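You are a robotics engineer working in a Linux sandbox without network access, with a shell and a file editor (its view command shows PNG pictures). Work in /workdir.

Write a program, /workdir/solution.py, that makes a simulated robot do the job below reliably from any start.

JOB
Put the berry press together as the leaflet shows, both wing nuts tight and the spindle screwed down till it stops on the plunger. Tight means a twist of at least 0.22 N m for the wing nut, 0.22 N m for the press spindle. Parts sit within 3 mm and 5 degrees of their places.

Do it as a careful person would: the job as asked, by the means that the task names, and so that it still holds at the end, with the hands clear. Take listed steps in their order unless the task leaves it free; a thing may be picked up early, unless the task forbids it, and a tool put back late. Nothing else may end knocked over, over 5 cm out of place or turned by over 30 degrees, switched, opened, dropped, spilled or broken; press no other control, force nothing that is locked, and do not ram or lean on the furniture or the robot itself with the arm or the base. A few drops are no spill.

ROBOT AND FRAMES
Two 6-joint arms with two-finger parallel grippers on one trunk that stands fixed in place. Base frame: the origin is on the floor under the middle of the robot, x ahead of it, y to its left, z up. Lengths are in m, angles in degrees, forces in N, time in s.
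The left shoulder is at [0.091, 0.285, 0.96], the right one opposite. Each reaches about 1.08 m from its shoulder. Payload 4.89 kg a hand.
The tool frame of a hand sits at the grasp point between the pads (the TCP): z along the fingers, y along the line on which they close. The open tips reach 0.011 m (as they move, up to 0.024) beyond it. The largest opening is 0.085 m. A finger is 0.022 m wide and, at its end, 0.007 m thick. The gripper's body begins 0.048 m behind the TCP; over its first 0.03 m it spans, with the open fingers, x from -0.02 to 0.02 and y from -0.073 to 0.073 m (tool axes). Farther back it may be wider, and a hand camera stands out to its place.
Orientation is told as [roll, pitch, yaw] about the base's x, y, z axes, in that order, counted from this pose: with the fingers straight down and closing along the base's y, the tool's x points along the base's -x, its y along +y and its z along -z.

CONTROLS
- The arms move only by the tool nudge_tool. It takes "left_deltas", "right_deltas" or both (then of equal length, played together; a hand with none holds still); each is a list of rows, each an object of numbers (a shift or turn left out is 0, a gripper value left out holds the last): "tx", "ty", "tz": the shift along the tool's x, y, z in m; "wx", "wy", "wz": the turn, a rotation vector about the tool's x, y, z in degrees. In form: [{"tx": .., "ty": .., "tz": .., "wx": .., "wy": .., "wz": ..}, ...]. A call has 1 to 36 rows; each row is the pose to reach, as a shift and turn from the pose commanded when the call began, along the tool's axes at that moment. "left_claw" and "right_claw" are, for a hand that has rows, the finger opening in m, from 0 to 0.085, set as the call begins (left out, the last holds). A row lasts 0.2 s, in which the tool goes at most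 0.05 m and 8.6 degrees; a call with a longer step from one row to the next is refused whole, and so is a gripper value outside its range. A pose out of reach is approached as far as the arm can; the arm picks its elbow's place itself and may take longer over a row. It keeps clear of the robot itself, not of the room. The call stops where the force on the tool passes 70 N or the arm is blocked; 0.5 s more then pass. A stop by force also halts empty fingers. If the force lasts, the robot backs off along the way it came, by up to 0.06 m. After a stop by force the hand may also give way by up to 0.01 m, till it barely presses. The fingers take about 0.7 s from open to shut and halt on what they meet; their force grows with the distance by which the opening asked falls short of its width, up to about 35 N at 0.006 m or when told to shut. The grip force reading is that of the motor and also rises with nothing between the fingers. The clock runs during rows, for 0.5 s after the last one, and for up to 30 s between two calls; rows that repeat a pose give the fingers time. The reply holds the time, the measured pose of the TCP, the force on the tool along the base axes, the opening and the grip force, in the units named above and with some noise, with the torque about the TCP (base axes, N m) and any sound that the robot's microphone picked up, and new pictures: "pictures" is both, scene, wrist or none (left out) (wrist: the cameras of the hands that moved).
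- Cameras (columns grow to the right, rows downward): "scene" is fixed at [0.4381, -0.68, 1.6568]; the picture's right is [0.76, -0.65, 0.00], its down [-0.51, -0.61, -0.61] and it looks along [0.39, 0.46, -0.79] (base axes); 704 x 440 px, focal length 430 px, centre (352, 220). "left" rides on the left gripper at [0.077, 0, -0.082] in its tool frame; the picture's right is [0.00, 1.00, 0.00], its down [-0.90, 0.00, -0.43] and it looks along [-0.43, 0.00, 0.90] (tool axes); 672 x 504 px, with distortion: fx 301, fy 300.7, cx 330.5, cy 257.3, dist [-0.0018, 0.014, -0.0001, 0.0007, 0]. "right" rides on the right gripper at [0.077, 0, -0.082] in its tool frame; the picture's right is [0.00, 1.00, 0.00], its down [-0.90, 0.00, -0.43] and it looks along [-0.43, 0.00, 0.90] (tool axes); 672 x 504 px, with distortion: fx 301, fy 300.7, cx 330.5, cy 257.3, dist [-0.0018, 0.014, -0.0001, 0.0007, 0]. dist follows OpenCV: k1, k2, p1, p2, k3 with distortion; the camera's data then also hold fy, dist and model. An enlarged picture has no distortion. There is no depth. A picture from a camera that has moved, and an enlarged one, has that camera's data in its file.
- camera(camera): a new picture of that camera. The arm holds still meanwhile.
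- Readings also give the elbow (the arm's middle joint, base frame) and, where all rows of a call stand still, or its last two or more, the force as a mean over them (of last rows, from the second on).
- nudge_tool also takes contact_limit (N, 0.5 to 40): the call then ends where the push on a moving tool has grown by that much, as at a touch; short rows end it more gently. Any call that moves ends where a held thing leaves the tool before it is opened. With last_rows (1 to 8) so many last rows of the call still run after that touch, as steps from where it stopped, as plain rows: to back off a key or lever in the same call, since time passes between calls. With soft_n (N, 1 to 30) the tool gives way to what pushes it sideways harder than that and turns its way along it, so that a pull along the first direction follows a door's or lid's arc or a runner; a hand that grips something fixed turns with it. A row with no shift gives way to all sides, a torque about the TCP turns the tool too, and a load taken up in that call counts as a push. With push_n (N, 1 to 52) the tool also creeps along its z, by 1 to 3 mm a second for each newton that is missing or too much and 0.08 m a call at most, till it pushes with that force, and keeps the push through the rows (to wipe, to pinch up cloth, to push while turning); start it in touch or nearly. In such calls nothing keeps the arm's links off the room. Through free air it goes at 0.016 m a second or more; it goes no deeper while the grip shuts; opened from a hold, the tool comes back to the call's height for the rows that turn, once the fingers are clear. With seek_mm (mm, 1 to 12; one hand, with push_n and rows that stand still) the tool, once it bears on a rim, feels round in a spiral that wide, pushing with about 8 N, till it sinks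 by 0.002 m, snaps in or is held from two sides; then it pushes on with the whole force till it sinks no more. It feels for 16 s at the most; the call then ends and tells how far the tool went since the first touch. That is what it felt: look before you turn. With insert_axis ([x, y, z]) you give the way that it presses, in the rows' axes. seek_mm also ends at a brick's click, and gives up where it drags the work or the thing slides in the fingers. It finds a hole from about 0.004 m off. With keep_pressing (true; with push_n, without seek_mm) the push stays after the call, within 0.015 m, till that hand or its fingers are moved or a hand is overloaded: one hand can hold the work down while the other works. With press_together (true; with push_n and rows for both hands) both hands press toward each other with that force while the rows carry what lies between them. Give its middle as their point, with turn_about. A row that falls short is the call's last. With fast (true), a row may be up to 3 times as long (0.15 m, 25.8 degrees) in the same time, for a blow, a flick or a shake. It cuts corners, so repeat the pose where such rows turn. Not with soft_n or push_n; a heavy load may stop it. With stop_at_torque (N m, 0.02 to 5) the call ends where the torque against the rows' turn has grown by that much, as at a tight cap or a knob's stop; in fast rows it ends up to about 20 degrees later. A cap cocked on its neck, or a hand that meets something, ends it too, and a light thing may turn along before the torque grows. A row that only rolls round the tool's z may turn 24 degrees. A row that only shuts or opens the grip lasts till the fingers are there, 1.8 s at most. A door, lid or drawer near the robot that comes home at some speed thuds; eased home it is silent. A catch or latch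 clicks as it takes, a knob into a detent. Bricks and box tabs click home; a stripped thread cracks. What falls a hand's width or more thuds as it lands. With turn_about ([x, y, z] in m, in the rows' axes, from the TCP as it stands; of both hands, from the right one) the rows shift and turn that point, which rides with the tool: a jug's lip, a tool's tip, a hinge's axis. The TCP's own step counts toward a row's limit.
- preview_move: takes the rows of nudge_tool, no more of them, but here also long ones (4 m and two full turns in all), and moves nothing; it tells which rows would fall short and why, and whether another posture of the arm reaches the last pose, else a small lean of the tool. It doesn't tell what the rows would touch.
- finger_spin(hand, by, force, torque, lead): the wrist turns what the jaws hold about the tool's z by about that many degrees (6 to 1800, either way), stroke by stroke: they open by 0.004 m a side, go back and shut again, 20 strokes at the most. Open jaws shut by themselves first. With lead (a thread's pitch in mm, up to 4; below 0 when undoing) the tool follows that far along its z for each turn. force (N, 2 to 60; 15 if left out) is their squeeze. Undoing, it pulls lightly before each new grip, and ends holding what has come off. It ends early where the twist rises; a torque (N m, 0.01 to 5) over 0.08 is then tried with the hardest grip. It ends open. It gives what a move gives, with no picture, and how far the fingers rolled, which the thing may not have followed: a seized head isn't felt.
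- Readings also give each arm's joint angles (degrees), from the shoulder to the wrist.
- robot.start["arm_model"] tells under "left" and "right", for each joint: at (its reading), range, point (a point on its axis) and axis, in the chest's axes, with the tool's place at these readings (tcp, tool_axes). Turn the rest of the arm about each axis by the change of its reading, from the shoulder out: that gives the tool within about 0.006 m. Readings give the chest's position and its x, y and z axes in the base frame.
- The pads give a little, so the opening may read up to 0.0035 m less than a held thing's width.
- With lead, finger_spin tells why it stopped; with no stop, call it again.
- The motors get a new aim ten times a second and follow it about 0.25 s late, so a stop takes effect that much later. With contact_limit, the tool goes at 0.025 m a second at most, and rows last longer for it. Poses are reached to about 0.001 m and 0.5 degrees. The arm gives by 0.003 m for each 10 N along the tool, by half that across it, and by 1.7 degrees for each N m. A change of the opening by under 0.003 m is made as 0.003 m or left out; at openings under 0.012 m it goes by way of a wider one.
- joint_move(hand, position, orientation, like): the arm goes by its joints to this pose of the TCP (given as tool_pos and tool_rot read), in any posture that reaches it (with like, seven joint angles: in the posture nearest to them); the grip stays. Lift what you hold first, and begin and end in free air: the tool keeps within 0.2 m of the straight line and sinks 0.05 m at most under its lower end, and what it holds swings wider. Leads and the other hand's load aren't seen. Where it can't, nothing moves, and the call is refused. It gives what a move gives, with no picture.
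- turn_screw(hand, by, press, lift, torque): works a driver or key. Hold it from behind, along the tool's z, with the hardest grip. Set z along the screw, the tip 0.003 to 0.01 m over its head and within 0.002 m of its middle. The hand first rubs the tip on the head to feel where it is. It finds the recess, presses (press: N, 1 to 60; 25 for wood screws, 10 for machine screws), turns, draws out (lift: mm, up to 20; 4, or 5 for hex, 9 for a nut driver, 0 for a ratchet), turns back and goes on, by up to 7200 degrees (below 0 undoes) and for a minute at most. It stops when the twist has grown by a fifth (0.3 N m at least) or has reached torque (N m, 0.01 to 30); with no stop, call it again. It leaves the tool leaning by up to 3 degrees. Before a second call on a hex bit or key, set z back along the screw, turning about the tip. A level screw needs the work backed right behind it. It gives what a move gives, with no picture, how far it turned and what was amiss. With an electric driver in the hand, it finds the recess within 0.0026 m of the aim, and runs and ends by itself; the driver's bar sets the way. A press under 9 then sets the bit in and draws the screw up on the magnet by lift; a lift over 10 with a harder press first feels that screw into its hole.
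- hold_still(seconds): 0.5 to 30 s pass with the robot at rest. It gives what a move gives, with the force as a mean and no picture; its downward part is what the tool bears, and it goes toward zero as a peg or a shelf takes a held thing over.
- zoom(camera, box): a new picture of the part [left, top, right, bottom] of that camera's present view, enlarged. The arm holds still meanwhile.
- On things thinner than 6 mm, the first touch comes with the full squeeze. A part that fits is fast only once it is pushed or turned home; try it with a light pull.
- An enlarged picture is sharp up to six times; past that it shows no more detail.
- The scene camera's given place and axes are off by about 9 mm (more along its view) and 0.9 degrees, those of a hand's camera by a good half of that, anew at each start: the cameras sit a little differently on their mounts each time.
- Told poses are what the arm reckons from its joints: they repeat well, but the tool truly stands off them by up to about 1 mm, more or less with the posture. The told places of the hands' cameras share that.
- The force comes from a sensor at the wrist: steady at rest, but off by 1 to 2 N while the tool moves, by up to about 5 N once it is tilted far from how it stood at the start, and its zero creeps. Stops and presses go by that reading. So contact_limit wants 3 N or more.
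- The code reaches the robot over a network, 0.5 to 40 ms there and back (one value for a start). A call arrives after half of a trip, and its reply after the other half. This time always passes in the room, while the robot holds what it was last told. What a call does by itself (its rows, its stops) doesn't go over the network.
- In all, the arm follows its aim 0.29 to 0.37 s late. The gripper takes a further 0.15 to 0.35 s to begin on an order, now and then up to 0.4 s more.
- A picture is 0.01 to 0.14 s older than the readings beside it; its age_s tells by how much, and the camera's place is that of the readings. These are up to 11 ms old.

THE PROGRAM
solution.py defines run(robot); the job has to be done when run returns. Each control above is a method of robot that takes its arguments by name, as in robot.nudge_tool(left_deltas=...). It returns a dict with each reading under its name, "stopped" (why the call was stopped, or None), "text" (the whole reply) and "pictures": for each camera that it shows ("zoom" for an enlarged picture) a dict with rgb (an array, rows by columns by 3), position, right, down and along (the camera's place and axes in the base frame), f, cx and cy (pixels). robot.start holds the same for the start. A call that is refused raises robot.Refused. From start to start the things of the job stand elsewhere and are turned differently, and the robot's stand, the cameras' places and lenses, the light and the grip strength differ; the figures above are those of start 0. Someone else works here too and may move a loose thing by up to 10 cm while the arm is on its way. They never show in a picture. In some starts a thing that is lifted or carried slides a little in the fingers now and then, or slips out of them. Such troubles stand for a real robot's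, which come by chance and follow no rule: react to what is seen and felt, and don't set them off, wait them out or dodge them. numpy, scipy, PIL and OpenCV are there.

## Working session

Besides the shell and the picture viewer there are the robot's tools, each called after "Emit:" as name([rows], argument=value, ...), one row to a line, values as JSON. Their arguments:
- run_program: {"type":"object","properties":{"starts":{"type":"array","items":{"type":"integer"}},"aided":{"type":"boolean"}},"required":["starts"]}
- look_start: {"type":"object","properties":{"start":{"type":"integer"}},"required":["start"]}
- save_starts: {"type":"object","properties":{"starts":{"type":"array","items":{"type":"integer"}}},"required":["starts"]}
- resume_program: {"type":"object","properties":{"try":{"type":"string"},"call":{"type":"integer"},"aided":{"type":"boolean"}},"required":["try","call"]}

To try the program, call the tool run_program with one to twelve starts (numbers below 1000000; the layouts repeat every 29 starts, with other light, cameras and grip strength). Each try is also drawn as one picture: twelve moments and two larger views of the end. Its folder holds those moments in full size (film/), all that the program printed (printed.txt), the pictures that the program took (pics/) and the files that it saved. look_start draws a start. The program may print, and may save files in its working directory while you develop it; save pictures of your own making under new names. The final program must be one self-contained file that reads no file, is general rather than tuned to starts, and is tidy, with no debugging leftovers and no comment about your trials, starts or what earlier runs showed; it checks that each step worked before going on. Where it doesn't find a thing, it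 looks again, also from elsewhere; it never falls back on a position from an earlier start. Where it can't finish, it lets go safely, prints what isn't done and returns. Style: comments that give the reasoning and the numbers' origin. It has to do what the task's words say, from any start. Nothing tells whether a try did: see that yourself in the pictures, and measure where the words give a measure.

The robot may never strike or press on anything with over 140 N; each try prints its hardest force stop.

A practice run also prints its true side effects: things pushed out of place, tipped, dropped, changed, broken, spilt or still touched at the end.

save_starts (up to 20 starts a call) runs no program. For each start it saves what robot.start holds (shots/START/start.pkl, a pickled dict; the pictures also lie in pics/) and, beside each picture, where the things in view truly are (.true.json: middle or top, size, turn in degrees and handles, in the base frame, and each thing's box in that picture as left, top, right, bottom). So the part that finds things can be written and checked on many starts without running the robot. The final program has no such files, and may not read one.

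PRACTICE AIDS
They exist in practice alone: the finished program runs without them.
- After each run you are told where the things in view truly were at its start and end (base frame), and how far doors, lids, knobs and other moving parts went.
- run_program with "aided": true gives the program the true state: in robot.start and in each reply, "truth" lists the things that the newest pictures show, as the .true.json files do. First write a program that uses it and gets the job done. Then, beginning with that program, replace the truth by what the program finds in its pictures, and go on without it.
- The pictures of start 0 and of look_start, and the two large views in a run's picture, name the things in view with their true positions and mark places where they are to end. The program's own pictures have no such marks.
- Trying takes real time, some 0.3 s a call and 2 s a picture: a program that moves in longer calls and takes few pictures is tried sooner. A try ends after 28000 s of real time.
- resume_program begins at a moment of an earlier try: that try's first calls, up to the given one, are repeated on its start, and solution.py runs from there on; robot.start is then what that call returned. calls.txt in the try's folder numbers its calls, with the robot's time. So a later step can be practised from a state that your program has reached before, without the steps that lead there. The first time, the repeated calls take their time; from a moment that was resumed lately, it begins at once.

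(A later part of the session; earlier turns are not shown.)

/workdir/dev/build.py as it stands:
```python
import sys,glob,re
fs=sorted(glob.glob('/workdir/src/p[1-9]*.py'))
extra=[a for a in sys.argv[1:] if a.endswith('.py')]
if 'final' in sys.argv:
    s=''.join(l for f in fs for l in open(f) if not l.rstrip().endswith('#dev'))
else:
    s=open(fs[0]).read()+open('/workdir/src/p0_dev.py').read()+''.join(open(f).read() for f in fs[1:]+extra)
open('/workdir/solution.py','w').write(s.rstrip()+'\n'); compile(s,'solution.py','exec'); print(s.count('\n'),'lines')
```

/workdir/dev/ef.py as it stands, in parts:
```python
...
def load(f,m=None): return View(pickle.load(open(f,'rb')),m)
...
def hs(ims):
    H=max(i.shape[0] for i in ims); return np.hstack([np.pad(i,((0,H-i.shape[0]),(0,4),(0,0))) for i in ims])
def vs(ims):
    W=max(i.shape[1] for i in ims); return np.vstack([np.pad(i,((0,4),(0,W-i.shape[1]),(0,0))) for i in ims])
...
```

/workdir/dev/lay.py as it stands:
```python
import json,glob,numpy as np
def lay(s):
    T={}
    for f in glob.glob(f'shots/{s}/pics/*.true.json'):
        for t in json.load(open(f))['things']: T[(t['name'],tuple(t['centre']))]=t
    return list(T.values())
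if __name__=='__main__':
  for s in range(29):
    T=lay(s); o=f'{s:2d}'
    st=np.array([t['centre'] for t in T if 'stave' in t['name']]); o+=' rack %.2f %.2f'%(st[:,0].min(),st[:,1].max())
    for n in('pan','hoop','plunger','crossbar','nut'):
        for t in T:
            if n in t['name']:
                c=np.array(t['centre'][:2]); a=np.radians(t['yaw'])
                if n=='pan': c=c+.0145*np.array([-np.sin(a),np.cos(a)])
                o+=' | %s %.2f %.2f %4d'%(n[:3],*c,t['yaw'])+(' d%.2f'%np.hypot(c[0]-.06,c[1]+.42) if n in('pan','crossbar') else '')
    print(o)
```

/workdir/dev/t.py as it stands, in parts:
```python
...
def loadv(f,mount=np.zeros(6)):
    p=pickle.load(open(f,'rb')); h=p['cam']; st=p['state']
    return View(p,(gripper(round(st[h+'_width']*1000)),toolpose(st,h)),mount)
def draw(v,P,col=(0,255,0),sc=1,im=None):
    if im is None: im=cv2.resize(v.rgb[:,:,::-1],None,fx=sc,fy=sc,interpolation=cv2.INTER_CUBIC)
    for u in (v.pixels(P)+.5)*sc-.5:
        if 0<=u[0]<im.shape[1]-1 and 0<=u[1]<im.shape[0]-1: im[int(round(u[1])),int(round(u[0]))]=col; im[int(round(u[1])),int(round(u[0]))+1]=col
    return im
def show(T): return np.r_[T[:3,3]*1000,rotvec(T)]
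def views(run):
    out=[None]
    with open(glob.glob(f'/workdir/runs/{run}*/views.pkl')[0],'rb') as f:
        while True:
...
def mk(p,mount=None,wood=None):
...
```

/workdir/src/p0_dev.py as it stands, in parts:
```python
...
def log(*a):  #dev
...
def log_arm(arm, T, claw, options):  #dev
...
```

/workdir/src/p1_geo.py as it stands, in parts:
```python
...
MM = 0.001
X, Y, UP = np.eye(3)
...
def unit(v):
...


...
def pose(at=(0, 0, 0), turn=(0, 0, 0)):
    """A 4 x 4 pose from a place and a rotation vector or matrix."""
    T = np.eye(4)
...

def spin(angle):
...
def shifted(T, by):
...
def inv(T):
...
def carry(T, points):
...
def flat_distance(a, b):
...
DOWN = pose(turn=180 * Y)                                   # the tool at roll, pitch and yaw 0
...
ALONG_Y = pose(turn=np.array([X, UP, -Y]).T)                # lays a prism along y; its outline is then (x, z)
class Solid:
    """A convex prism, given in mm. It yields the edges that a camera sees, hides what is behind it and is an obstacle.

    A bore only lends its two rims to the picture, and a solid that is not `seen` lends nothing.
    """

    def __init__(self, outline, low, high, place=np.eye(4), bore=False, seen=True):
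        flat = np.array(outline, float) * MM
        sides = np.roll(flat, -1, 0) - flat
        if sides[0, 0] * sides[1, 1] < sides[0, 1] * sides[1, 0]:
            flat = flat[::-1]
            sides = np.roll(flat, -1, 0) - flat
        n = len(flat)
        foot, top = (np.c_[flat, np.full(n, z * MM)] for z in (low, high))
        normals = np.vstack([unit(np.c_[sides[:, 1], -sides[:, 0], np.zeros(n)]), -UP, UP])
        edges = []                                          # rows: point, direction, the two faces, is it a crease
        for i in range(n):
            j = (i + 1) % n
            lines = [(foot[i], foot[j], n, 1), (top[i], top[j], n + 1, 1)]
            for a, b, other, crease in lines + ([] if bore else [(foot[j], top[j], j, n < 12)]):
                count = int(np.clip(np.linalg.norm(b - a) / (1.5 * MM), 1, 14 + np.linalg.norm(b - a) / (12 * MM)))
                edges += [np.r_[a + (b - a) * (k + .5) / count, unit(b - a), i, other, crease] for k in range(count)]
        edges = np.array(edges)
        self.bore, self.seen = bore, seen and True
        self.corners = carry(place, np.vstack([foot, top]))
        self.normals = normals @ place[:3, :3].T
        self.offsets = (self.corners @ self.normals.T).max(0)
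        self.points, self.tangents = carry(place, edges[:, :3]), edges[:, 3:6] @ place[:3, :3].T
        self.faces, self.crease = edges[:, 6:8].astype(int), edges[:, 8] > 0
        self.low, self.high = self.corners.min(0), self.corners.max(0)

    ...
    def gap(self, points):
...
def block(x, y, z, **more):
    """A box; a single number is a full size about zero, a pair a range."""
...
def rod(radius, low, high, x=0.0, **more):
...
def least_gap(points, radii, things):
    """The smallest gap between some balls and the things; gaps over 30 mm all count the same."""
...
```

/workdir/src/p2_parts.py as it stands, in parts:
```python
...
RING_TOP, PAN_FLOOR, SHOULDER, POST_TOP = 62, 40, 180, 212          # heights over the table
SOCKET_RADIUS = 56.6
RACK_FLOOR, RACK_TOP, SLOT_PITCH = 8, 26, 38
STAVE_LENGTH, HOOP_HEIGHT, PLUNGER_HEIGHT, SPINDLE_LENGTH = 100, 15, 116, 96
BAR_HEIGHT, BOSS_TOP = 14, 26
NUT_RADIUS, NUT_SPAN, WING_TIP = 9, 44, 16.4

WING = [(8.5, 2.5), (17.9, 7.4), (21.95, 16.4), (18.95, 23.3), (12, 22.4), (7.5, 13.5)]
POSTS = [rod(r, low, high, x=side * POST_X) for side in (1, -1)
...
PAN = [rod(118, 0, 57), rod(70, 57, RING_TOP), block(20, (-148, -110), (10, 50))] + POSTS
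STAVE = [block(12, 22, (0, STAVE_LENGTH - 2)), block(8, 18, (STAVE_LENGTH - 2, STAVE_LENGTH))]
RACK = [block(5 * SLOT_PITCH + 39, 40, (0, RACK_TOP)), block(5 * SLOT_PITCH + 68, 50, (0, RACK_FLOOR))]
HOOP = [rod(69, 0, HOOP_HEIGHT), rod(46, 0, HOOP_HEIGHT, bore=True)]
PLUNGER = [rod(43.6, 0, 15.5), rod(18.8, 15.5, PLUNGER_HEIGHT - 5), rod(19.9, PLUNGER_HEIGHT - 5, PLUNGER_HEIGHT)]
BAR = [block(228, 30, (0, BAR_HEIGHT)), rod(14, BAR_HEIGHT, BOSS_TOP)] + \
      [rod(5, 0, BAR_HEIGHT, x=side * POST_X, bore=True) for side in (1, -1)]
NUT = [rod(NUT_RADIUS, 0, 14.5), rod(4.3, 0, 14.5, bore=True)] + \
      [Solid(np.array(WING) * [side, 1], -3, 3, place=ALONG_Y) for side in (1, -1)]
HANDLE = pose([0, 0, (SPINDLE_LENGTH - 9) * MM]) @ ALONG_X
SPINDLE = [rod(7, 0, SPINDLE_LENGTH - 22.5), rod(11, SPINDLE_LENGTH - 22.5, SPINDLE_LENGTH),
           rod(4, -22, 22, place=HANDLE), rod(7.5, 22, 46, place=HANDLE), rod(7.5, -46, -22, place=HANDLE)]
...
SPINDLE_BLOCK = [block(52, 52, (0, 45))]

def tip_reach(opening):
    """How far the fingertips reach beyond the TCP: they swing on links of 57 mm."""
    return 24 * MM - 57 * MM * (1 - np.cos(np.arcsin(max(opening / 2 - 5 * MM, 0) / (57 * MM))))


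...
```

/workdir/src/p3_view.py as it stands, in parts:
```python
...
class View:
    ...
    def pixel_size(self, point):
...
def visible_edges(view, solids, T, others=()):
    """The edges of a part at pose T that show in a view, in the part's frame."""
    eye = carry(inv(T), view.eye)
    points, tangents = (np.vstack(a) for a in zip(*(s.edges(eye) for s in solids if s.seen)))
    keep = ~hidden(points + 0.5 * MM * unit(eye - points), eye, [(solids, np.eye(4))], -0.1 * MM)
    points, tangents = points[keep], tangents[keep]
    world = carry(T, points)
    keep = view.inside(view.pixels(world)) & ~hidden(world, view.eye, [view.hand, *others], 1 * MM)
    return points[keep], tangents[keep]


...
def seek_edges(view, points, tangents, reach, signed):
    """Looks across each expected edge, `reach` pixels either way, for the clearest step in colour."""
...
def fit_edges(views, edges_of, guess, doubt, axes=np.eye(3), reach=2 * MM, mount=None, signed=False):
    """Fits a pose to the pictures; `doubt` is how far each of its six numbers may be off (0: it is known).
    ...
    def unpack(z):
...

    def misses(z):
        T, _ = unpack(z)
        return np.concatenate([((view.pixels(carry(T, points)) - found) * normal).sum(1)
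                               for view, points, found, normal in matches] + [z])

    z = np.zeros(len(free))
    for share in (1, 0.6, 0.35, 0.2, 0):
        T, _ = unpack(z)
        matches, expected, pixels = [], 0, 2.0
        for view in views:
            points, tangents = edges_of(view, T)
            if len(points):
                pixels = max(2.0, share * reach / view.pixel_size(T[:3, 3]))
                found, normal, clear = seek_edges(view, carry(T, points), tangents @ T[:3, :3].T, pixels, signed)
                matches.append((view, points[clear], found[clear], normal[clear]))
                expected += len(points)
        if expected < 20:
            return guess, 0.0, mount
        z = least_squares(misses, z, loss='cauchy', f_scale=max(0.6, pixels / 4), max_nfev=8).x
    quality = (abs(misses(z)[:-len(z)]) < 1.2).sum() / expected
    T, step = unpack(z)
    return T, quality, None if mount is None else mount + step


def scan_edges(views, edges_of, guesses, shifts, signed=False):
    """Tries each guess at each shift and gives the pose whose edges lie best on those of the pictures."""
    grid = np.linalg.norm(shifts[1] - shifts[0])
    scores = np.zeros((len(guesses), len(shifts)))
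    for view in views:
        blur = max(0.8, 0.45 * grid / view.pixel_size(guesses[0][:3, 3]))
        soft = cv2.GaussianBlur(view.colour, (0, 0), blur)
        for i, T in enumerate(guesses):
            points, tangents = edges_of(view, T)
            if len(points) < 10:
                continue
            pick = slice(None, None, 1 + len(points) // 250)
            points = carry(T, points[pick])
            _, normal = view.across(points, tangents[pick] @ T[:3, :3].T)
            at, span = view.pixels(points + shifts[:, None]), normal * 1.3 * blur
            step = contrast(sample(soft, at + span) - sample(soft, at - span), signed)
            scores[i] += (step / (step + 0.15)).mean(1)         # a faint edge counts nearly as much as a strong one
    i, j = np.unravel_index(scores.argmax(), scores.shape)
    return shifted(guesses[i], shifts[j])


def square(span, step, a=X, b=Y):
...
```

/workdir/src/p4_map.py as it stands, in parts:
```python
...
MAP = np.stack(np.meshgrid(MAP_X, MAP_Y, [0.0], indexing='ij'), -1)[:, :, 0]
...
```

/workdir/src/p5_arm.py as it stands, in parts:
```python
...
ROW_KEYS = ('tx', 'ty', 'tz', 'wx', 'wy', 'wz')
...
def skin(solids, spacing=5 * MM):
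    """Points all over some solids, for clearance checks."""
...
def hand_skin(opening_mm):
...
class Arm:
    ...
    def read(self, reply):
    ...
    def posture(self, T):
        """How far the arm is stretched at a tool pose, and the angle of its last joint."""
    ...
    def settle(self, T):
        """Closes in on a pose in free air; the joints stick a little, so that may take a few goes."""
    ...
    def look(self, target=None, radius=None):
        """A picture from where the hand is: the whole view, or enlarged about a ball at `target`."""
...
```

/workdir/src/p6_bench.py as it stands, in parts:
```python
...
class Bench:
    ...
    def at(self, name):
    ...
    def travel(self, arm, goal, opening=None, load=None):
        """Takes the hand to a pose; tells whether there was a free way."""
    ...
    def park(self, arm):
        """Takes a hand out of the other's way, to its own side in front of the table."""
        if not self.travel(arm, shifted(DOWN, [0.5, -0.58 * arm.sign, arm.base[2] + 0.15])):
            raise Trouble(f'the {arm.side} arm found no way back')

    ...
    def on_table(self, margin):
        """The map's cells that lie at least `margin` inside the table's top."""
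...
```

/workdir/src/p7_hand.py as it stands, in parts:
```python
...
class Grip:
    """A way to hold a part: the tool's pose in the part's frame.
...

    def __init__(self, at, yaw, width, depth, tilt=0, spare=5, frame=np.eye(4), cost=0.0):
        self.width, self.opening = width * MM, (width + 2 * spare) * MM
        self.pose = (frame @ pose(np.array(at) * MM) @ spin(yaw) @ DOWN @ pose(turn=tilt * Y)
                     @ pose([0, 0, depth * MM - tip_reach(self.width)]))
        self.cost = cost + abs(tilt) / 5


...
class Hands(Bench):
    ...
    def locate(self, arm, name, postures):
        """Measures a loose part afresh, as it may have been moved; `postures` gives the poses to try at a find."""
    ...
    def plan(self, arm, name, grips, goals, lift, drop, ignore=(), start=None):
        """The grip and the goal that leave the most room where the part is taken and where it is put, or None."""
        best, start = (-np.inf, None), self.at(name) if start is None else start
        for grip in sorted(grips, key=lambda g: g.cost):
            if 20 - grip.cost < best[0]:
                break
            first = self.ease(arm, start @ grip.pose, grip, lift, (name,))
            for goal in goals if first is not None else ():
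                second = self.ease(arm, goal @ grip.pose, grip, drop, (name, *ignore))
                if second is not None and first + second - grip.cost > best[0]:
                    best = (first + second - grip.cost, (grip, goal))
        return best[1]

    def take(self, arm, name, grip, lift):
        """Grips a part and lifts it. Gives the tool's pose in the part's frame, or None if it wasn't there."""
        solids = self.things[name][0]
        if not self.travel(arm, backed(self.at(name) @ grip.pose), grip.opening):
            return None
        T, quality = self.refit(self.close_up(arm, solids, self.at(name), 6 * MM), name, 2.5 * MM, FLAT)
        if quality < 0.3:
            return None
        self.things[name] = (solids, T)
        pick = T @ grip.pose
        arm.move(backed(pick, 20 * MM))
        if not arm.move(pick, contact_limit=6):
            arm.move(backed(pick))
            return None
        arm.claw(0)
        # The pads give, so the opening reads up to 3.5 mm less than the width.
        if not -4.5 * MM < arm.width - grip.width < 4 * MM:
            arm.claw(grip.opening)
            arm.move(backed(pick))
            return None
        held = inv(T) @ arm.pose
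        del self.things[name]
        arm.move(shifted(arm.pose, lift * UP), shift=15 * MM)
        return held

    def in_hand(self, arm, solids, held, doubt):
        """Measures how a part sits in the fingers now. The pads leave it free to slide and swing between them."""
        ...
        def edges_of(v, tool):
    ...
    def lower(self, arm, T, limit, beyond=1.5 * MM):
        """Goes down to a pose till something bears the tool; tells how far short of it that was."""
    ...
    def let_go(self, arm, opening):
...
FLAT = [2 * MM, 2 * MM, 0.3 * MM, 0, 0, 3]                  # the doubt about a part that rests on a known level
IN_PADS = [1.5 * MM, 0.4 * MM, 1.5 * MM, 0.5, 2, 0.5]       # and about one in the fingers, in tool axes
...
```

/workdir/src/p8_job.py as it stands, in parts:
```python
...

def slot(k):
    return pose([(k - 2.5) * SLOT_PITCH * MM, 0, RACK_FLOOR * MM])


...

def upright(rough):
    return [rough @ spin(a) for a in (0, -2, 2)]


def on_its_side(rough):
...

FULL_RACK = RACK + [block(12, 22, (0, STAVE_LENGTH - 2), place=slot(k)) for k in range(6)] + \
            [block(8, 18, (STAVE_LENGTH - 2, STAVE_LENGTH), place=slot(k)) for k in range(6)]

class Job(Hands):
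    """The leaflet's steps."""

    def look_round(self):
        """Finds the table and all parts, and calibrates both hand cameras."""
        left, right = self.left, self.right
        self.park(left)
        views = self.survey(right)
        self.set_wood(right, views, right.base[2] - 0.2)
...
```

View /workdir/v/a.png

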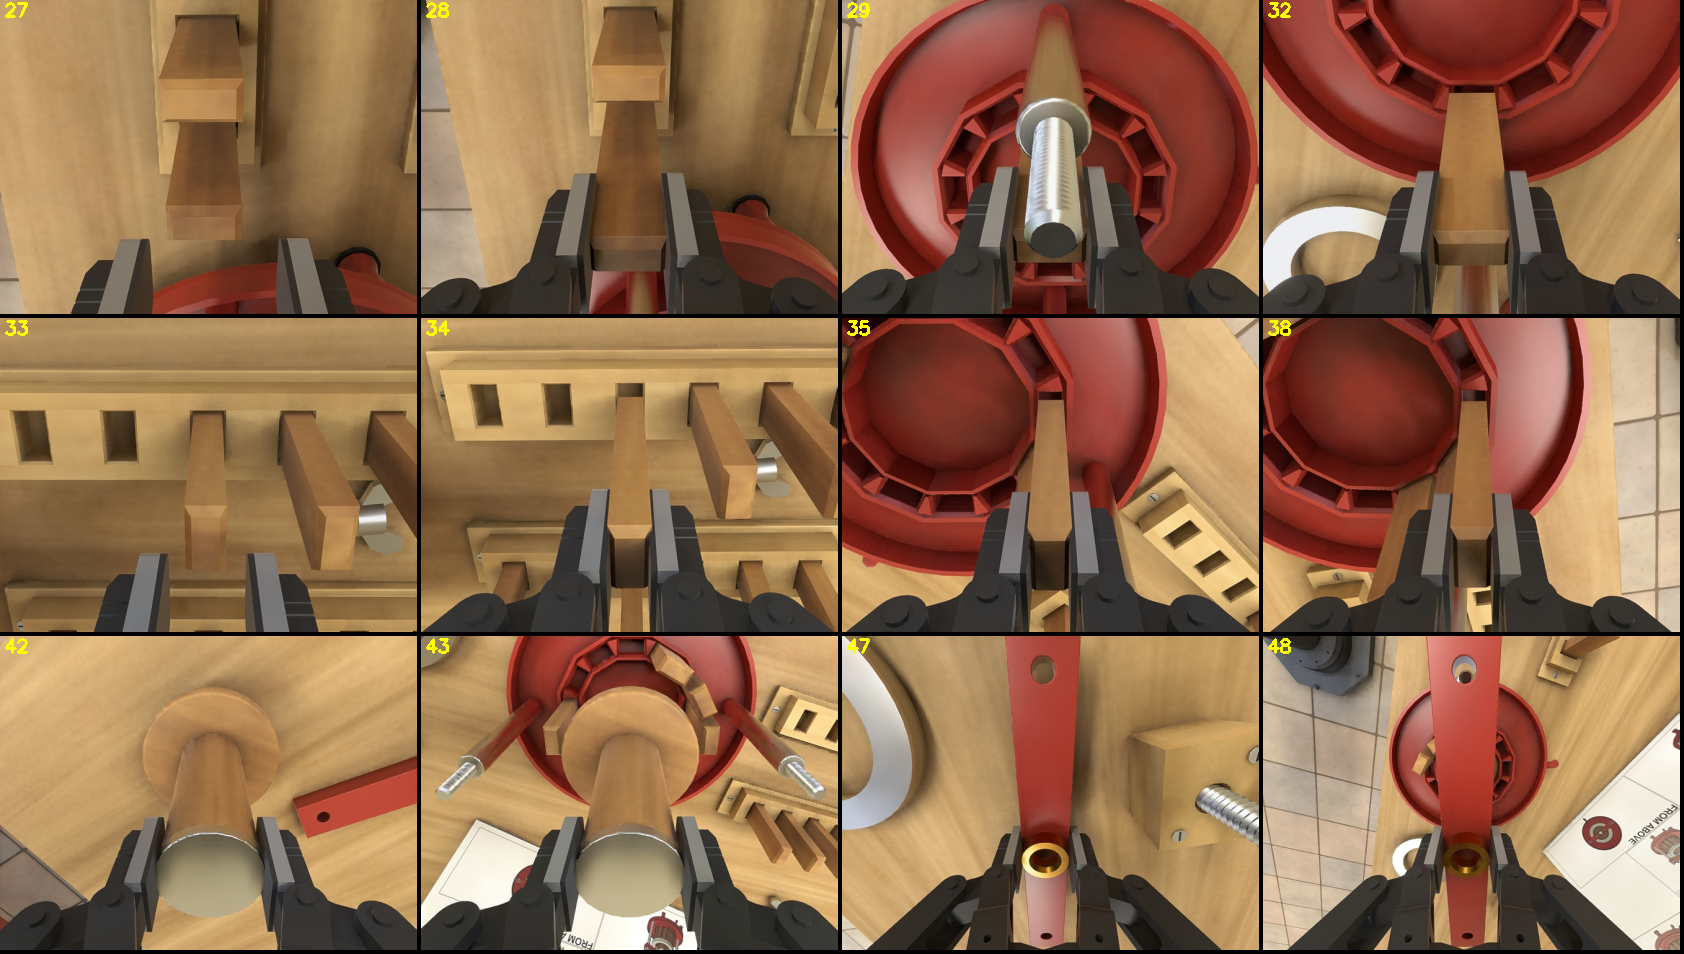

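```bash
cd /workdir; python - <<'E'
s=open('src/p3_view.py').read()
a=s.index("    def misses(z):\n        T, _ = unpack(z)"); b=s.index("def scan_edges")
s=s[:a]+'''    def misses(z):
        T, _ = unpack(z)
        return np.concatenate([((view.pixels(carry(T, points)) - found) * normal).sum(1)
                               for view, points, found, normal in matches])

    z = np.zeros(len(free))
    for share in (1, 0.6, 0.35, 0.2, 0):
        T, _ = unpack(z)
        matches, weights, widths, expected = [], [], [], 0
        for view in views:
            points, tangents = edges_of(view, T)
            if len(points) < 10:
                continue
            size = view.pixel_size(carry(T, points.mean(0)))
            pixels = max(2.5, share * reach / size)
            found, normal, clear = seek_edges(view, carry(T, points), tangents @ T[:3, :3].T, pixels, signed)
            matches.append((view, points[clear], found[clear], normal[clear]))
            # Neighbouring points share their errors: a picture is worth some 30 readings, good to 0.15 mm each.
            weights += [30 / len(points) / max(0.15 * MM / size, 0.4) ** 2] * clear.sum()
            widths += [pixels / 3] * clear.sum()
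            expected += len(points)
        if len(weights) < 20:
            return guess, 0.0, mount
        miss = misses(z)
        slopes = np.array([(misses(z + 0.01 * e) - miss) / 0.01 for e in np.eye(len(z))]).T
        step = np.zeros(len(z))
        for _ in range(5):                                  # least squares that heed far-off points less and less
            weighted = slopes.T * weights / (1 + ((miss + slopes @ step) / widths) ** 2)
            step = -np.linalg.solve(weighted @ slopes + np.eye(len(z)), weighted @ miss + z)
        z = z + step
    quality = (abs(misses(z)) < 1.3).sum() / expected
    T, step = unpack(z)
    return T, quality, None if mount is None else mount + step


'''+s[b:]
open('src/p3_view.py','w').write(s)
s=open('src/p6_bench.py').read()
s=s.replace("[0.5, -0.58 * arm.sign, arm.base[2] + 0.15]","[0.42, -0.62 * arm.sign, arm.base[2] - 0.02]")
open('src/p6_bench.py','w').write(s)
E
cat > dev/t4.py <<'E'
exec(open('/workdir/dev/t.py').read())
P=views('010')
V=[mk(P[n],np.zeros(6)) for n in range(9,15)]
T,q,m=fit_edges(V,ring_edges_alone,pose([.7336,-.1748,.7392],16.9*UP),[.003]*3+[0,0,1],reach=1*MM,mount=P[30]['mount'],signed=True); print(show(T),q,m*[1e3,1e3,1e3,1,1,1])
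ims=[]
for n,y,g in((27,.0095,0),(30,.0475,0),(33,.0855,1),(36,.1235,1)):
    v=mk(P[n]); oth=[(STAVE,pose([.7,y+.038,.748],90*UP)),(RACK,pose([.7,.105,.74],90*UP))]
    e=lambda v,T:visible_edges(v,STAVE,T,oth)
    T,q,_=fit_edges([v],e,pose([.7,y,.7475],90*UP),FLAT); print(show(T),q)
    ims.append(draw(v,carry(T,e(v,T)[0]))[:,186:486])
cv2.imwrite('v/a.png',cv2.resize(hs(ims),None,fx=1.4,fy=1.4))
E
python dev/t4.py
```

```text
[ 733.55 -174.78  739.27    0.      0.     16.86] 0.8723290598290598 [ 2.51 -5.65 -3.8  -0.09 -0.22  0.19]
[700.38  10.93 747.24   0.     0.    91.07] 0.4482758620689655
[699.55  45.75 747.2    0.     0.    89.77] 0.5859375
[699.75  85.17 747.45   0.     0.    90.02] 0.768595041322314
[699.5  123.33 747.41   0.     0.    90.14] 0.7603305785123967
```

View /workdir/v/a.png

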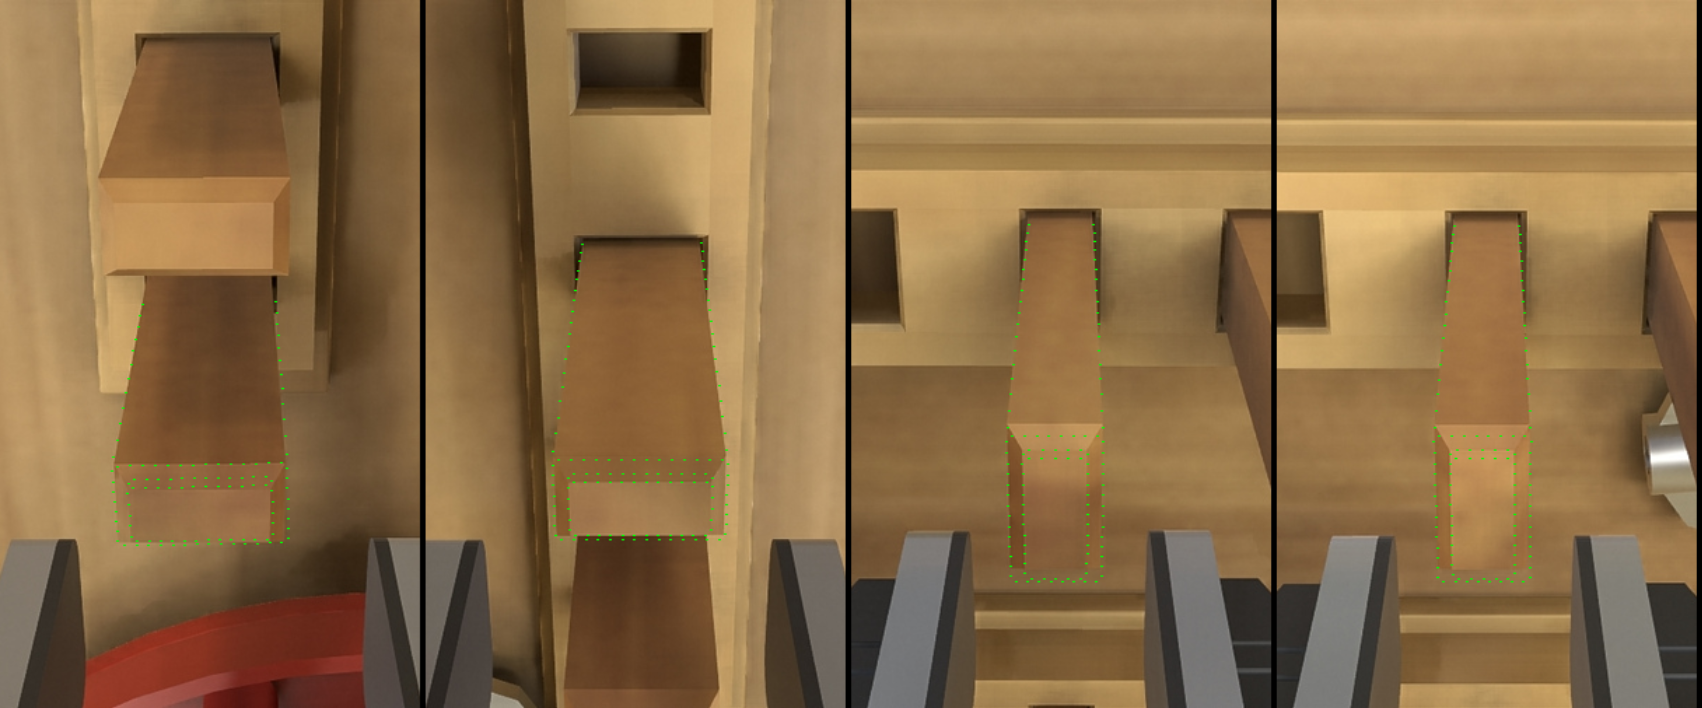

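```bash
cd /workdir; python - <<'E'
s=open('src/p1_geo.py').read()
s=s.replace('''    A bore only lends its two rims to the picture, and a solid that is not `seen` lends nothing.
    """

    def __init__(self, outline, low, high, place=np.eye(4), bore=False, seen=True):''','''    With `taper` its top is smaller than its foot by these factors. A bore only lends its two rims to the picture.
    """

    def __init__(self, outline, low, high, place=np.eye(4), bore=False, taper=1.0):''')
s=s.replace('''            flat = flat[::-1]
            sides = np.roll(flat, -1, 0) - flat
''','''            flat = flat[::-1]
''')
s=s.replace('''        foot, top = (np.c_[flat, np.full(n, z * MM)] for z in (low, high))
        normals = np.vstack([unit(np.c_[sides[:, 1], -sides[:, 0], np.zeros(n)]), -UP, UP])
''','''        foot, top = np.c_[flat, np.full(n, low * MM)], np.c_[flat * taper, np.full(n, high * MM)]
        normals = np.vstack([unit(np.cross(np.roll(foot, -1, 0) - foot, top - foot) / MM ** 2), -UP, UP])
''')
s=s.replace("self.bore, self.seen = bore, seen and True","self.bore = bore")
open('src/p1_geo.py','w').write(s)
s=open('src/p3_view.py').read()
s=s.replace("for s in solids if s.seen","for s in solids")
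open('src/p3_view.py','w').write(s)
E
cat >> dev/t.py <<'E'
def tune(name,groups,build,p,doubt,steps=(1,.5,.25,.12)):
    """groups: list of [views, pose, others]"""
    def ev(p,groups):
        S=build(*p); sc=[]; out=[]
        for V,g,others in groups:
            e=lambda v,T:visible_edges(v,S,T,others)
            T,q,_=fit_edges(V,e,g,doubt,reach=1*MM); out.append((T,q))
            for v in V:
                P,D=e(v,T); P=carry(T,P); f,n,c=seek_edges(v,P,D@T[:3,:3].T,3,False); sc.append((np.exp(-(((v.pixels(P)-f)*n).sum(1)/1.2)**2)*c).mean())
        return np.mean(sc),out
    p=np.array(p,float); best,o=ev(p,groups)
    for st in steps:
      for rep in range(2):
        for i in range(len(p)):
            for d in(st,-st):
                while True:
                    r=p.copy(); r[i]+=d; s,oo=ev(r,groups)
                    if s>best+1e-3: best,p,o=s,r,oo
                    else: break
    print(name,p,round(best,2)); [print('   ',show(T),round(q,2)) for T,q in o]; return build(*p),o
E
cat > dev/t4.py <<'E'
exec(open('/workdir/dev/t.py').read())
P=views('010')
G=[[[mk(P[n])],pose([.7,y,.7478],90*UP),[(STAVE,pose([.7,y+.038,.748],90*UP)),(RACK,pose([.7,.105,.74],90*UP))]] for n,y in((27,.0095),(30,.0475),(33,.0855),(36,.1235))]
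S,o=tune('stave',G,lambda a,b,c,i:[block(a,b,(0,100-c)),block(a,b,(100-c,100),taper=(1-2*i/a,1-2*i/b))],[12,22,3,2],FLAT)
ims=[draw(g[0][0],carry(T,visible_edges(g[0][0],S,T,g[2])[0]))[200:480,186:486] for g,(T,q) in zip(G,o)]
cv2.imwrite('v/a.png',hs(ims))
B='runs/007_start4/'; m=np.load(B+'mountL.npy'); m[3:]=np.degrees(m[3:])
V=[loadv(B+f'nz{k}.pkl',m) for k in range(3)]
c=V[0].eye; r=V[0].pose[:3,:3]@np.r_[((np.array([260,330])-V[0].centre)/V[0].focal),1]; c=c+r*(.752-c[2])/r[2]; print(c)
e=lambda v,T:visible_edges(v,NUT,T)
t=time.time(); g=scan_edges(V[:1],e,on_its_side(pose([c[0],c[1],.74])),square(.009,.0015)); print(time.time()-t)
T,q,_=fit_edges(V,e,g,[.002,.002,.002,2,2,4]); print(show(T),q)
def nut(r,h,b,t,*w):
    return [rod(r,0,h),rod(b,0,h,bore=True)]+[Solid(np.reshape(w,(-1,2))*[s,1],-t,t,place=ALONG_Y) for s in(1,-1)]
S,o=tune('nut',[[V,T,[]]],nut,np.r_[9,14.5,4.3,3,np.ravel(WING)],[.001,.001,.001,1,1,2],(.5,.25))
cv2.imwrite('v/a.png',vs([hs(ims),hs([draw(v,carry(o[0][0],visible_edges(v,S,o[0][0])[0]))[100:,50:600] for v in V])]))
E
python dev/t4.py
```

```text
stave [11.87 23.    3.12  2.  ] 0.67
    [699.62  10.86 747.77   0.     0.    89.97] 0.72
    [700.11  47.12 747.67   0.     0.    89.32] 0.43
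    [698.93  85.17 747.74   0.     0.    89.92] 0.9
    [698.76 123.33 747.74   0.     0.    89.99] 0.87
[0.9  0.08 0.75]
0.11316585540771484
[902.7   85.84 748.29  88.41 -16.61 -16.26] 0.5
nut [ 9.   14.5   4.3   2.5   8.    2.5  17.9   7.9  21.95 16.9  19.45 23.55 12.   22.65  7.75 13.5 ] 0.53
    [902.71  86.05 748.52  88.82 -16.5  -16.19] 0.61
```

View /workdir/v/a.png

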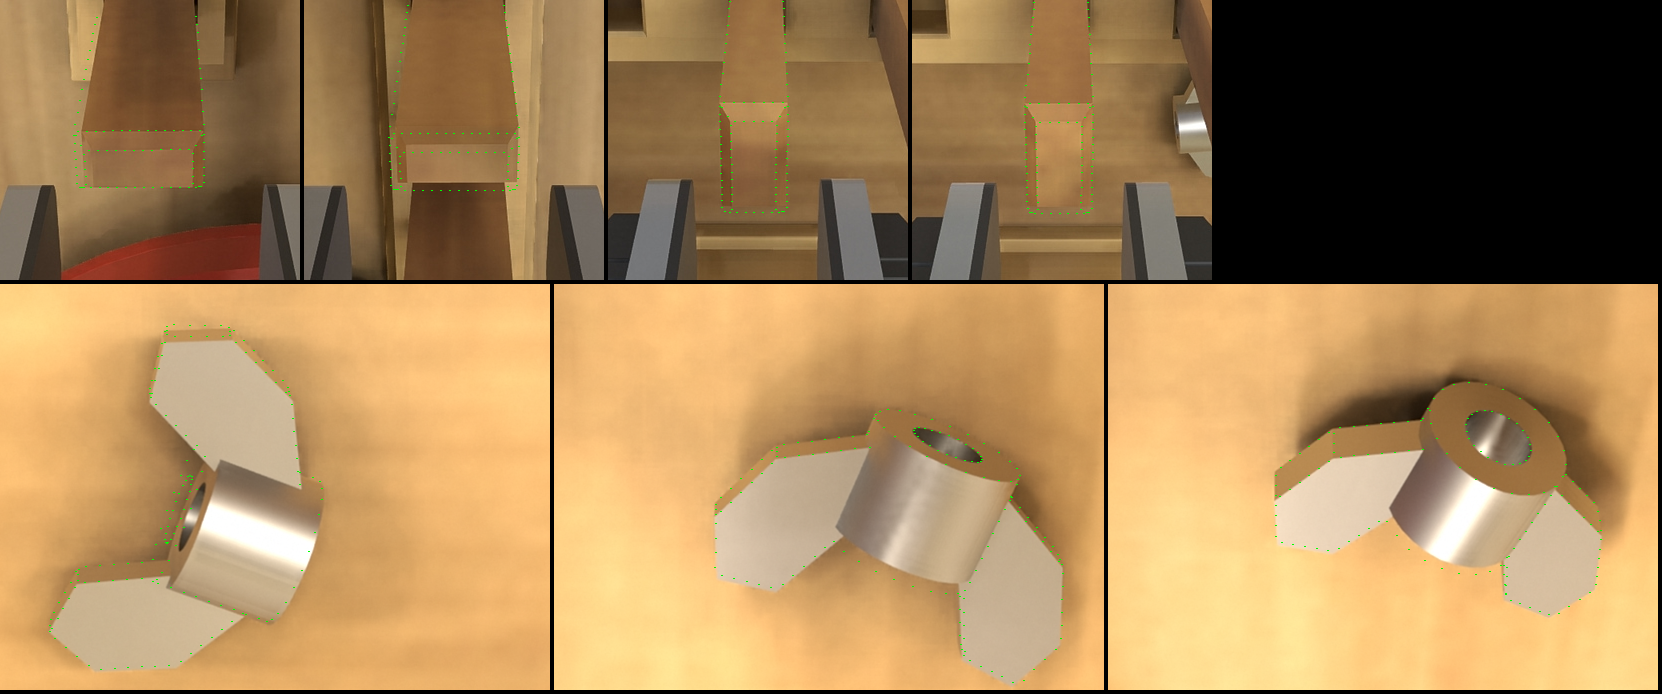

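```bash
cd /workdir; python - <<'E'
s=open('src/p2_parts.py').read()
s=s.replace("STAVE = [block(12, 22, (0, STAVE_LENGTH - 2)), block(8, 18, (STAVE_LENGTH - 2, STAVE_LENGTH))]\n","")
s=s.replace("WING = [(8.5, 2.5), (17.9, 7.4), (21.95, 16.4), (18.95, 23.3), (12, 22.4), (7.5, 13.5)]","WING = [(8, 2.5), (17.9, 7.8), (22, 16.8), (19.3, 23.5), (12, 22.6), (7.7, 13.5)]")
s=s.replace("rod(NUT_RADIUS, 0, 14.5), rod(4.3, 0, 14.5, bore=True)","rod(NUT_RADIUS, 0, 12.6), rod(4.3, 0, 12.6, bore=True)").replace("-3, 3, place=ALONG_Y","-2.5, 2.5, place=ALONG_Y").replace("9, 44, 16.4","9, 44, 16.8")
s=s.replace('''def tip_reach''','''def stave(place=np.eye(4)):
    return [block(12, 22, (0, STAVE_LENGTH - 3), place=place),
            block(12, 22, (STAVE_LENGTH - 3, STAVE_LENGTH), place=place, taper=(8 / 12, 18 / 22))]


def slot(k):
    return pose([(k - 2.5) * SLOT_PITCH * MM, 0, RACK_FLOOR * MM])


def socket(k):
    return spin(30 * k) @ pose([SOCKET_RADIUS * MM, 0, PAN_FLOOR * MM])


STAVE = stave()
FULL_RACK = RACK + [solid for k in range(6) for solid in stave(slot(k))]


def tip_reach''')
open('src/p2_parts.py','w').write(s)
s=open('src/p8_job.py').read()
a=s.index('def slot(k)'); b=s.index('def upright'); s=s[:a]+s[b:]
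a=s.index('FULL_RACK = RACK'); b=s.index('class Job'); s=s[:a]+s[b:]
open('src/p8_job.py','w').write(s)
s=open('src/p7_hand.py').read()
s=s.replace('''    def __init__(self, at, yaw, width, depth, tilt=0, spare=5, frame=np.eye(4), cost=0.0):''','''    def __init__(self, at, yaw, width, depth, tilt=0, aside=0, spare=5, frame=np.eye(4), cost=None):''')
s=s.replace("pose([0, 0, depth * MM - tip_reach(self.width)]))","pose([-aside * MM, 0, depth * MM - tip_reach(self.width)]))").replace("self.cost = cost + abs(tilt) / 5","self.cost = abs(tilt) / 5 if cost is None else cost")
s=s.replace("""                    best = (first + second - grip.cost, (grip, goal))
""","""                    best = (first + second - grip.cost, (grip, goal))
                if second is not None and second > 8.5:
                    break
""")
open('src/p7_hand.py','w').write(s)
E
cat > dev/x2.py <<'E'
def roll_rows(arm, axis_pt, by, dz=0, step=20):
    T = arm.pose; n = int(np.ceil(abs(by) / step))
    return [pose(axis_pt + dz * k / n * UP, by * k / n * UP) @ shifted(T, -axis_pt) for k in range(1, n + 1)]
def raw(arm, rows, claw=None, **o):
    call = {f'{arm.side}_deltas': [dict(zip(ROW_KEYS, map(float, r))) for r in rows]}
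    if claw is not None: call[f'{arm.side}_claw'] = claw
    arm.read(arm.robot.nudge_tool(**call, **o)); log_arm(arm, arm.pose, claw, str(o) + ' roll %.0f' % arm.posture(arm.pose)[1])
def run(robot):
    j = Job(robot); j.look_round(); R, L = j.right, j.left
    pan = j.at('pan')
    def put(name, solids, grips, goals, drop, doubt, ignore=(), arm=R, lift=20 * MM, limit=10, release=True):
        grip, goal = j.plan(arm, name, grips, goals, lift, drop, ignore)
        log('PLAN', name, show(grip.pose), show(goal))
        held = j.take(arm, name, grip, lift)
        held, q = j.in_hand(arm, solids, held, doubt)
        T = shifted(goal, drop * UP) @ held
        j.travel(arm, T, load=carry(inv(held), skin(solids))); arm.settle(T)
        held, q = j.in_hand(arm, solids, held, doubt)
        arm.settle(shifted(goal, drop * UP) @ held)
        log('short', j.lower(arm, goal @ held, limit))
        if release: j.let_go(arm, grip.opening); j.things[name] = (solids, goal)
        return held, goal
    j.locate(R, 'plunger', upright)
    put('plunger', PLUNGER, [Grip((0, 0, 104), a, 39.8, 10) for a in range(0, 360, 30)], [pan @ pose([0, 0, .04], a * UP) for a in range(0, 360, 30)], .11, IN_PADS)
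    j.locate(R, 'crossbar', upright)
    put('crossbar', BAR, [Grip((0, 0, 8), a, 30, 5) for a in (0, 180)], [pan @ pose([0, 0, .18], a * UP) for a in (0, 180)], .038, IN_PADS)
    j.park(R)
    name = min((n for n in j.things if n.startswith('wing')), key=lambda n: -j.at(n)[1, 3])
    for n in [n for n in j.things if n.startswith('wing') and n != name]: del j.things[n]
    j.locate(L, name, on_its_side)
    grips = [Grip((0, 0, WING_TIP), a, NUT_SPAN, 5, s * t, aside=s * o, cost=abs(t - 55) / 10) for a in (90, -90) for s in (1, -1) for t, o in ((45, 5), (55, 4), (65, 3), (75, 0))]
    spots = [p + j.table * UP for p in MAP[::15, ::15][j.on_table(25 * MM)[::15, ::15]] if flat_distance(p, R.base) < .88 and flat_distance(p, L.base) < .88]
    spots = [p for p in spots if least_gap(p[None] + 20 * MM * UP, np.zeros(1), j.others('table', name)) >= 30 * MM]
    spots.sort(key=lambda p: p[0]); log('spots', len(spots))
    put(name, NUT, grips, [pose(p, a * UP) for p in spots for a in range(0, 360, 30)], .015, IN_PADS, arm=L, limit=4)
    j.park(L)
    held, goal = put(name, NUT, [Grip((0, 0, WING_TIP), a, NUT_SPAN, 12) for a in (90, -90)], [pan @ pose([.097, 0, .207]) @ spin(a) for a in range(0, 360, 30) if any(100 < R.posture(pan @ pose([.097, 0, .207]) @ spin(a + 90) @ DOWN)[1] < 160 for _ in [0])], .012, IN_PADS, limit=3, release=False)
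    R.look(goal[:3, 3], .04)
    pickle.dump({k: v[1] for k, v in j.things.items()}, open('things.pkl', 'wb'))
    log('roll', R.posture(R.pose), 'goal tcp', show(goal @ held))
E
python dev/build.py dev/x2.py
```

```text
1159 lines
```

Emit:
run_program(starts=[22])

```text
start 22: the program crashed; ended at 188 s after 102 calls; force stops 0; side effects: none; picture: runs/011_start22/film.png
truly, at the start (base frame, m): press pan middle [0.748, -0.17, 0.846], turned 107.0 degrees; oak stave middle [0.7, 0.2, 0.798], turned -90.0 degrees; oak stave middle [0.7, 0.162, 0.798], turned -90.0 degrees; oak stave middle [0.7, 0.124, 0.798], turned -90.0 degrees; oak stave middle [0.7, 0.086, 0.798], turned -90.0 degrees; oak stave middle [0.7, 0.048, 0.798], turned -90.0 degrees; oak stave middle [0.7, 0.01, 0.798], turned -90.0 degrees; oak stave middle [0.82, 0.2, 0.798], turned -90.0 degrees; oak stave middle [0.82, 0.162, 0.798], turned -90.0 degrees; oak stave middle [0.82, 0.124, 0.798], turned -90.0 degrees; oak stave middle [0.82, 0.086, 0.798], turned -90.0 degrees; oak stave middle [0.82, 0.048, 0.798], turned -90.0 degrees; oak stave middle [0.82, 0.01, 0.798], turned -90.0 degrees; wooden plunger middle [0.723, -0.658, 0.798], turned 34.0 degrees; top hoop middle [0.706, -0.424, 0.747], turned -97.0 degrees; crossbar middle [0.838, -0.523, 0.753], turned -101.0 degrees
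truly, at the end (base frame, m): press pan middle [0.748, -0.17, 0.846], turned 107.0 degrees; oak stave middle [0.7, 0.2, 0.798], turned -90.0 degrees; oak stave middle [0.7, 0.162, 0.798], turned -90.0 degrees; oak stave middle [0.7, 0.124, 0.798], turned -90.0 degrees; oak stave middle [0.7, 0.086, 0.798], turned -90.0 degrees; oak stave middle [0.7, 0.048, 0.798], turned -90.0 degrees; oak stave middle [0.7, 0.01, 0.798], turned -90.0 degrees; oak stave middle [0.82, 0.2, 0.798], turned -90.0 degrees; oak stave middle [0.82, 0.162, 0.798], turned -90.0 degrees; oak stave middle [0.82, 0.124, 0.798], turned -90.0 degrees; oak stave middle [0.82, 0.086, 0.798], turned -90.0 degrees; oak stave middle [0.82, 0.048, 0.798], turned -90.0 degrees; oak stave middle [0.82, 0.01, 0.798], turned -90.0 degrees; wooden plunger middle [0.735, -0.174, 0.838], turned 142.0 degrees; top hoop middle [0.706, -0.424, 0.747], turned -97.0 degrees; crossbar middle [0.734, -0.173, 0.933], turned -73.0 degrees
Traceback (most recent call last):
  File "solution.py", line 1154, in run
    put(name, NUT, grips, [pose(p, a * UP) for p in spots for a in range(0, 360, 30)], .015, IN_PADS, arm=L, limit=4)
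    ~~~^^^^^^^^^^^^^^^^^^^^^^^^^^^^^^^^^^^^^^^^^^^^^^^^^^^^^^^^^^^^^^^^^^^^^^^^^^^^^^^^^^^^^^^^^^^^^^^^^^^^^^^^^^^^^^
  File "solution.py", line 1131, in put
    grip, goal = j.plan(arm, name, grips, goals, lift, drop, ignore)
    ^^^^^^^^^^
TypeError: cannot unpack non-iterable NoneType object
```

```bash
cd /workdir; python - <<'E'
s=open('src/p7_hand.py').read()
s=s.replace('''    def take(self, arm, name, grip, lift):''','''    def clear_spots(self, name, radius, arms):
        """A few places on the table with `radius` free round them, the handiest for the given arms first."""
        spots = MAP[::10, ::10][self.on_table(min(radius, 45 * MM))[::10, ::10]] + self.table * UP
        spots = sorted(spots, key=lambda p: max(flat_distance(p, arm.base) for arm in arms))
        chosen, others = [], self.others('table', name)
        for p in spots:
            if all(flat_distance(p, q) > 50 * MM for q in chosen) and len(chosen) < 8 and \\
                    least_gap(p[None] + 5 * MM * UP, np.array([radius]), others) > 0:
                chosen.append(p)
        return chosen

    def take(self, arm, name, grip, lift):''')
s=s.replace("if not -4.5 * MM < arm.width - grip.width < 4 * MM:","if not grip.least < arm.width < grip.width + 4 * MM:")
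s=s.replace("        # The pads give, so the opening reads up to 3.5 mm less than the width.\n","")
s=s.replace("frame=np.eye(4), cost=None):","frame=np.eye(4), cost=None, least=None):")
s=s.replace("        self.pose = (frame","        self.least = (width - 4.5 if least is None else least) * MM      # the pads give by up to 3.5 mm\n        self.pose = (frame")
open('src/p7_hand.py','w').write(s)
s=open('src/p8_job.py').read()
s=s.replace('''def upright''','''def corner(tilt):
    """How far aside to hold a thing that lies flat, so that the lower corner of a tilted pad clears the table."""
    return np.sign(tilt) * min(6.0, max(abs(tilt) - 15, 0) / 4)


def lying_nut_grips():
    """Grips on each pair of opposite sides of a lying nut's outline. They only serve to move it about."""
    grips = []
    for x, height, yaw, width in ((0, 16.8, 90, 44), (0.5, 15.5, 66, 40.3), (-3, 14, 41, 36.3), (0, 11.7, 0, 23.5)):
        for side, flip, tilt in product((1, -1) if 0 < yaw < 90 else (1,), (0, 180), (0, 15, -15, 30, -30, 45, -45, 55, -55)):
            grips.append(Grip((side * x, -height, 0), flip - side * yaw, width, 6.5 - abs(tilt) / 25, tilt, corner(tilt),
                              spare=4, frame=pose(turn=-90 * X), least=10))
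    return grips


NUT_SHIFTS = lying_nut_grips()
# Across the wing tips and aslant, so that the same grip suits the nut lying and standing.
NUT_RAISES = [Grip((0, 0, WING_TIP), yaw, NUT_SPAN, 5, side * tilt, -side * corner(90 - tilt), cost=abs(tilt - 55) / 10)
              for yaw in (90, -90) for side in (1, -1) for tilt in (45, 55, 65, 75)]
NUT_GRIPS = [Grip((0, 0, WING_TIP), yaw, NUT_SPAN, 12) for yaw in (90, -90)]


def upright''')
open('src/p8_job.py','w').write(s)
E
cat > dev/sim.py <<'E'
exec(open('/workdir/dev/t.py').read())
from lay import lay
def log(*a): pass
def world(s):
    class Rb: start=pickle.load(open(f'/workdir/shots/{s}/start.pkl','rb'))
    j=Job(Rb); j.table=.74; T=lay(s); g=lambda n:[t for t in T if n in t['name']][0]
    st=np.array([t['centre'] for t in T if 'stave' in t['name']]); x0,y0=st[:,0].min(),st[:,1].max(); j.x0,j.y0=x0,y0
    j.top=(MAP[...,0]>x0-.106)&(MAP[...,1]<y0+.255)&(MAP[...,1]>y0-1.05)
    j.things['table']=([block((x0*1e3-106,1300),(y0*1e3-1050,y0*1e3+255),(-60,0))],pose([0,0,.74]))
    j.things['leaflet']=([block((x0*1e3+290,1300),(y0*1e3-590,y0*1e3-160),(0,260))],pose([0,0,.74]))
    p=g('pan'); j.things['pan']=(PAN,pose([*p['centre'][:2],.74],p['yaw']*UP)@pose([0,.0145,0]))
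    j.slots=[]
    for i in(0,1):
        j.things[f'rack {i}']=(RACK,pose([x0+.12*i,y0-.095,.74],90*UP)); j.slots+=[j.at(f'rack {i}')@slot(k) for k in range(6)]
    for n,S in(('hoop',HOOP),('plunger',PLUNGER),('crossbar',BAR)): p=g(n); j.things[n]=(S,pose([*p['centre'][:2],.74],p['yaw']*UP))
    j.things['block']=(SPINDLE_BLOCK,pose([x0+.23,y0-.7,.74])); j.things['spindle']=(SPINDLE,pose([x0+.23,y0-.7,.749],90*UP))
    return j
E
cat > dev/t5.py <<'E'
exec(open('/workdir/dev/sim.py').read())
j=world(22); L,R=j.left,j.right
j.things['n']=(NUT,on_its_side(pose([.75,.35,.74]))[0])
for g in NUT_SHIFTS[:9]+NUT_RAISES[:8]:
    T=j.at('n')@g.pose; print(T[:3,2], round(j.gap(L,T,g.opening,ignore=['n'])*1e3,1), round(least_gap(carry(T,hand_skin(round(g.opening*1e3))),np.zeros(len(hand_skin(round(g.opening*1e3)))),[j.things['n']])*1e3,1), round(least_gap(carry(T,hand_skin(round(g.width*1e3))),np.zeros(len(hand_skin(round(g.width*1e3)))),[j.things['n']])*1e3,1))
for g in NUT_SHIFTS[::18]:
    T=j.at('n')@g.pose; P=carry(inv(g.pose),np.vstack([s.corners for s in NUT]))*1e3; print(g.width,P[P[:,1].argmin()],P[P[:,1].argmax()])
E
python dev/t5.py
```

```text
[ 0. -0. -1.] 3.9 4.0 1.7
[-0.    0.26 -0.97] 1.8 3.8 1.6
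[ 0.   -0.26 -0.97] 1.8 3.9 1.7
[-0.    0.5  -0.87] -1.7 3.9 1.7
[ 0.   -0.5  -0.87] -1.7 3.9 1.5
[-0.    0.71 -0.71] -5.3 3.8 1.0
[ 0.   -0.71 -0.71] -5.3 3.7 1.2
[-0.    0.82 -0.57] -6.6 3.8 1.1
[ 0.   -0.82 -0.57] -6.6 3.8 1.2
[-0.    0.71 -0.71] -5.3 4.7 1.4
[-0.    0.57 -0.82] -2.8 4.8 1.4
[-0.    0.42 -0.91] 0.4 4.7 1.1
[-0.    0.26 -0.97] 3.1 4.6 1.7
[0.   0.71 0.71] -80.7 4.7 0.9
[0.   0.57 0.82] -59.0 4.8 1.2
[0.   0.42 0.91] -54.1 4.7 2.0
[0.   0.26 0.97] -42.9 4.6 1.6
0.044 [  0.   -22.    12.41] [-0.   22.   12.41]
0.040299999999999996 [  0.75 -21.34  12.95] [-9.93 19.11 12.95]
0.040299999999999996 [ -0.75 -21.34  12.95] [ 9.93 19.11 12.95]
0.0363 [  6.07 -17.86  13.46] [ 0.13 18.44 15.96]
0.0363 [ -6.07 -17.86  13.46] [-0.13 18.44 15.96]
0.0235 [-19.3 -11.8  14.6] [-7.79 11.7  12.6 ]
```

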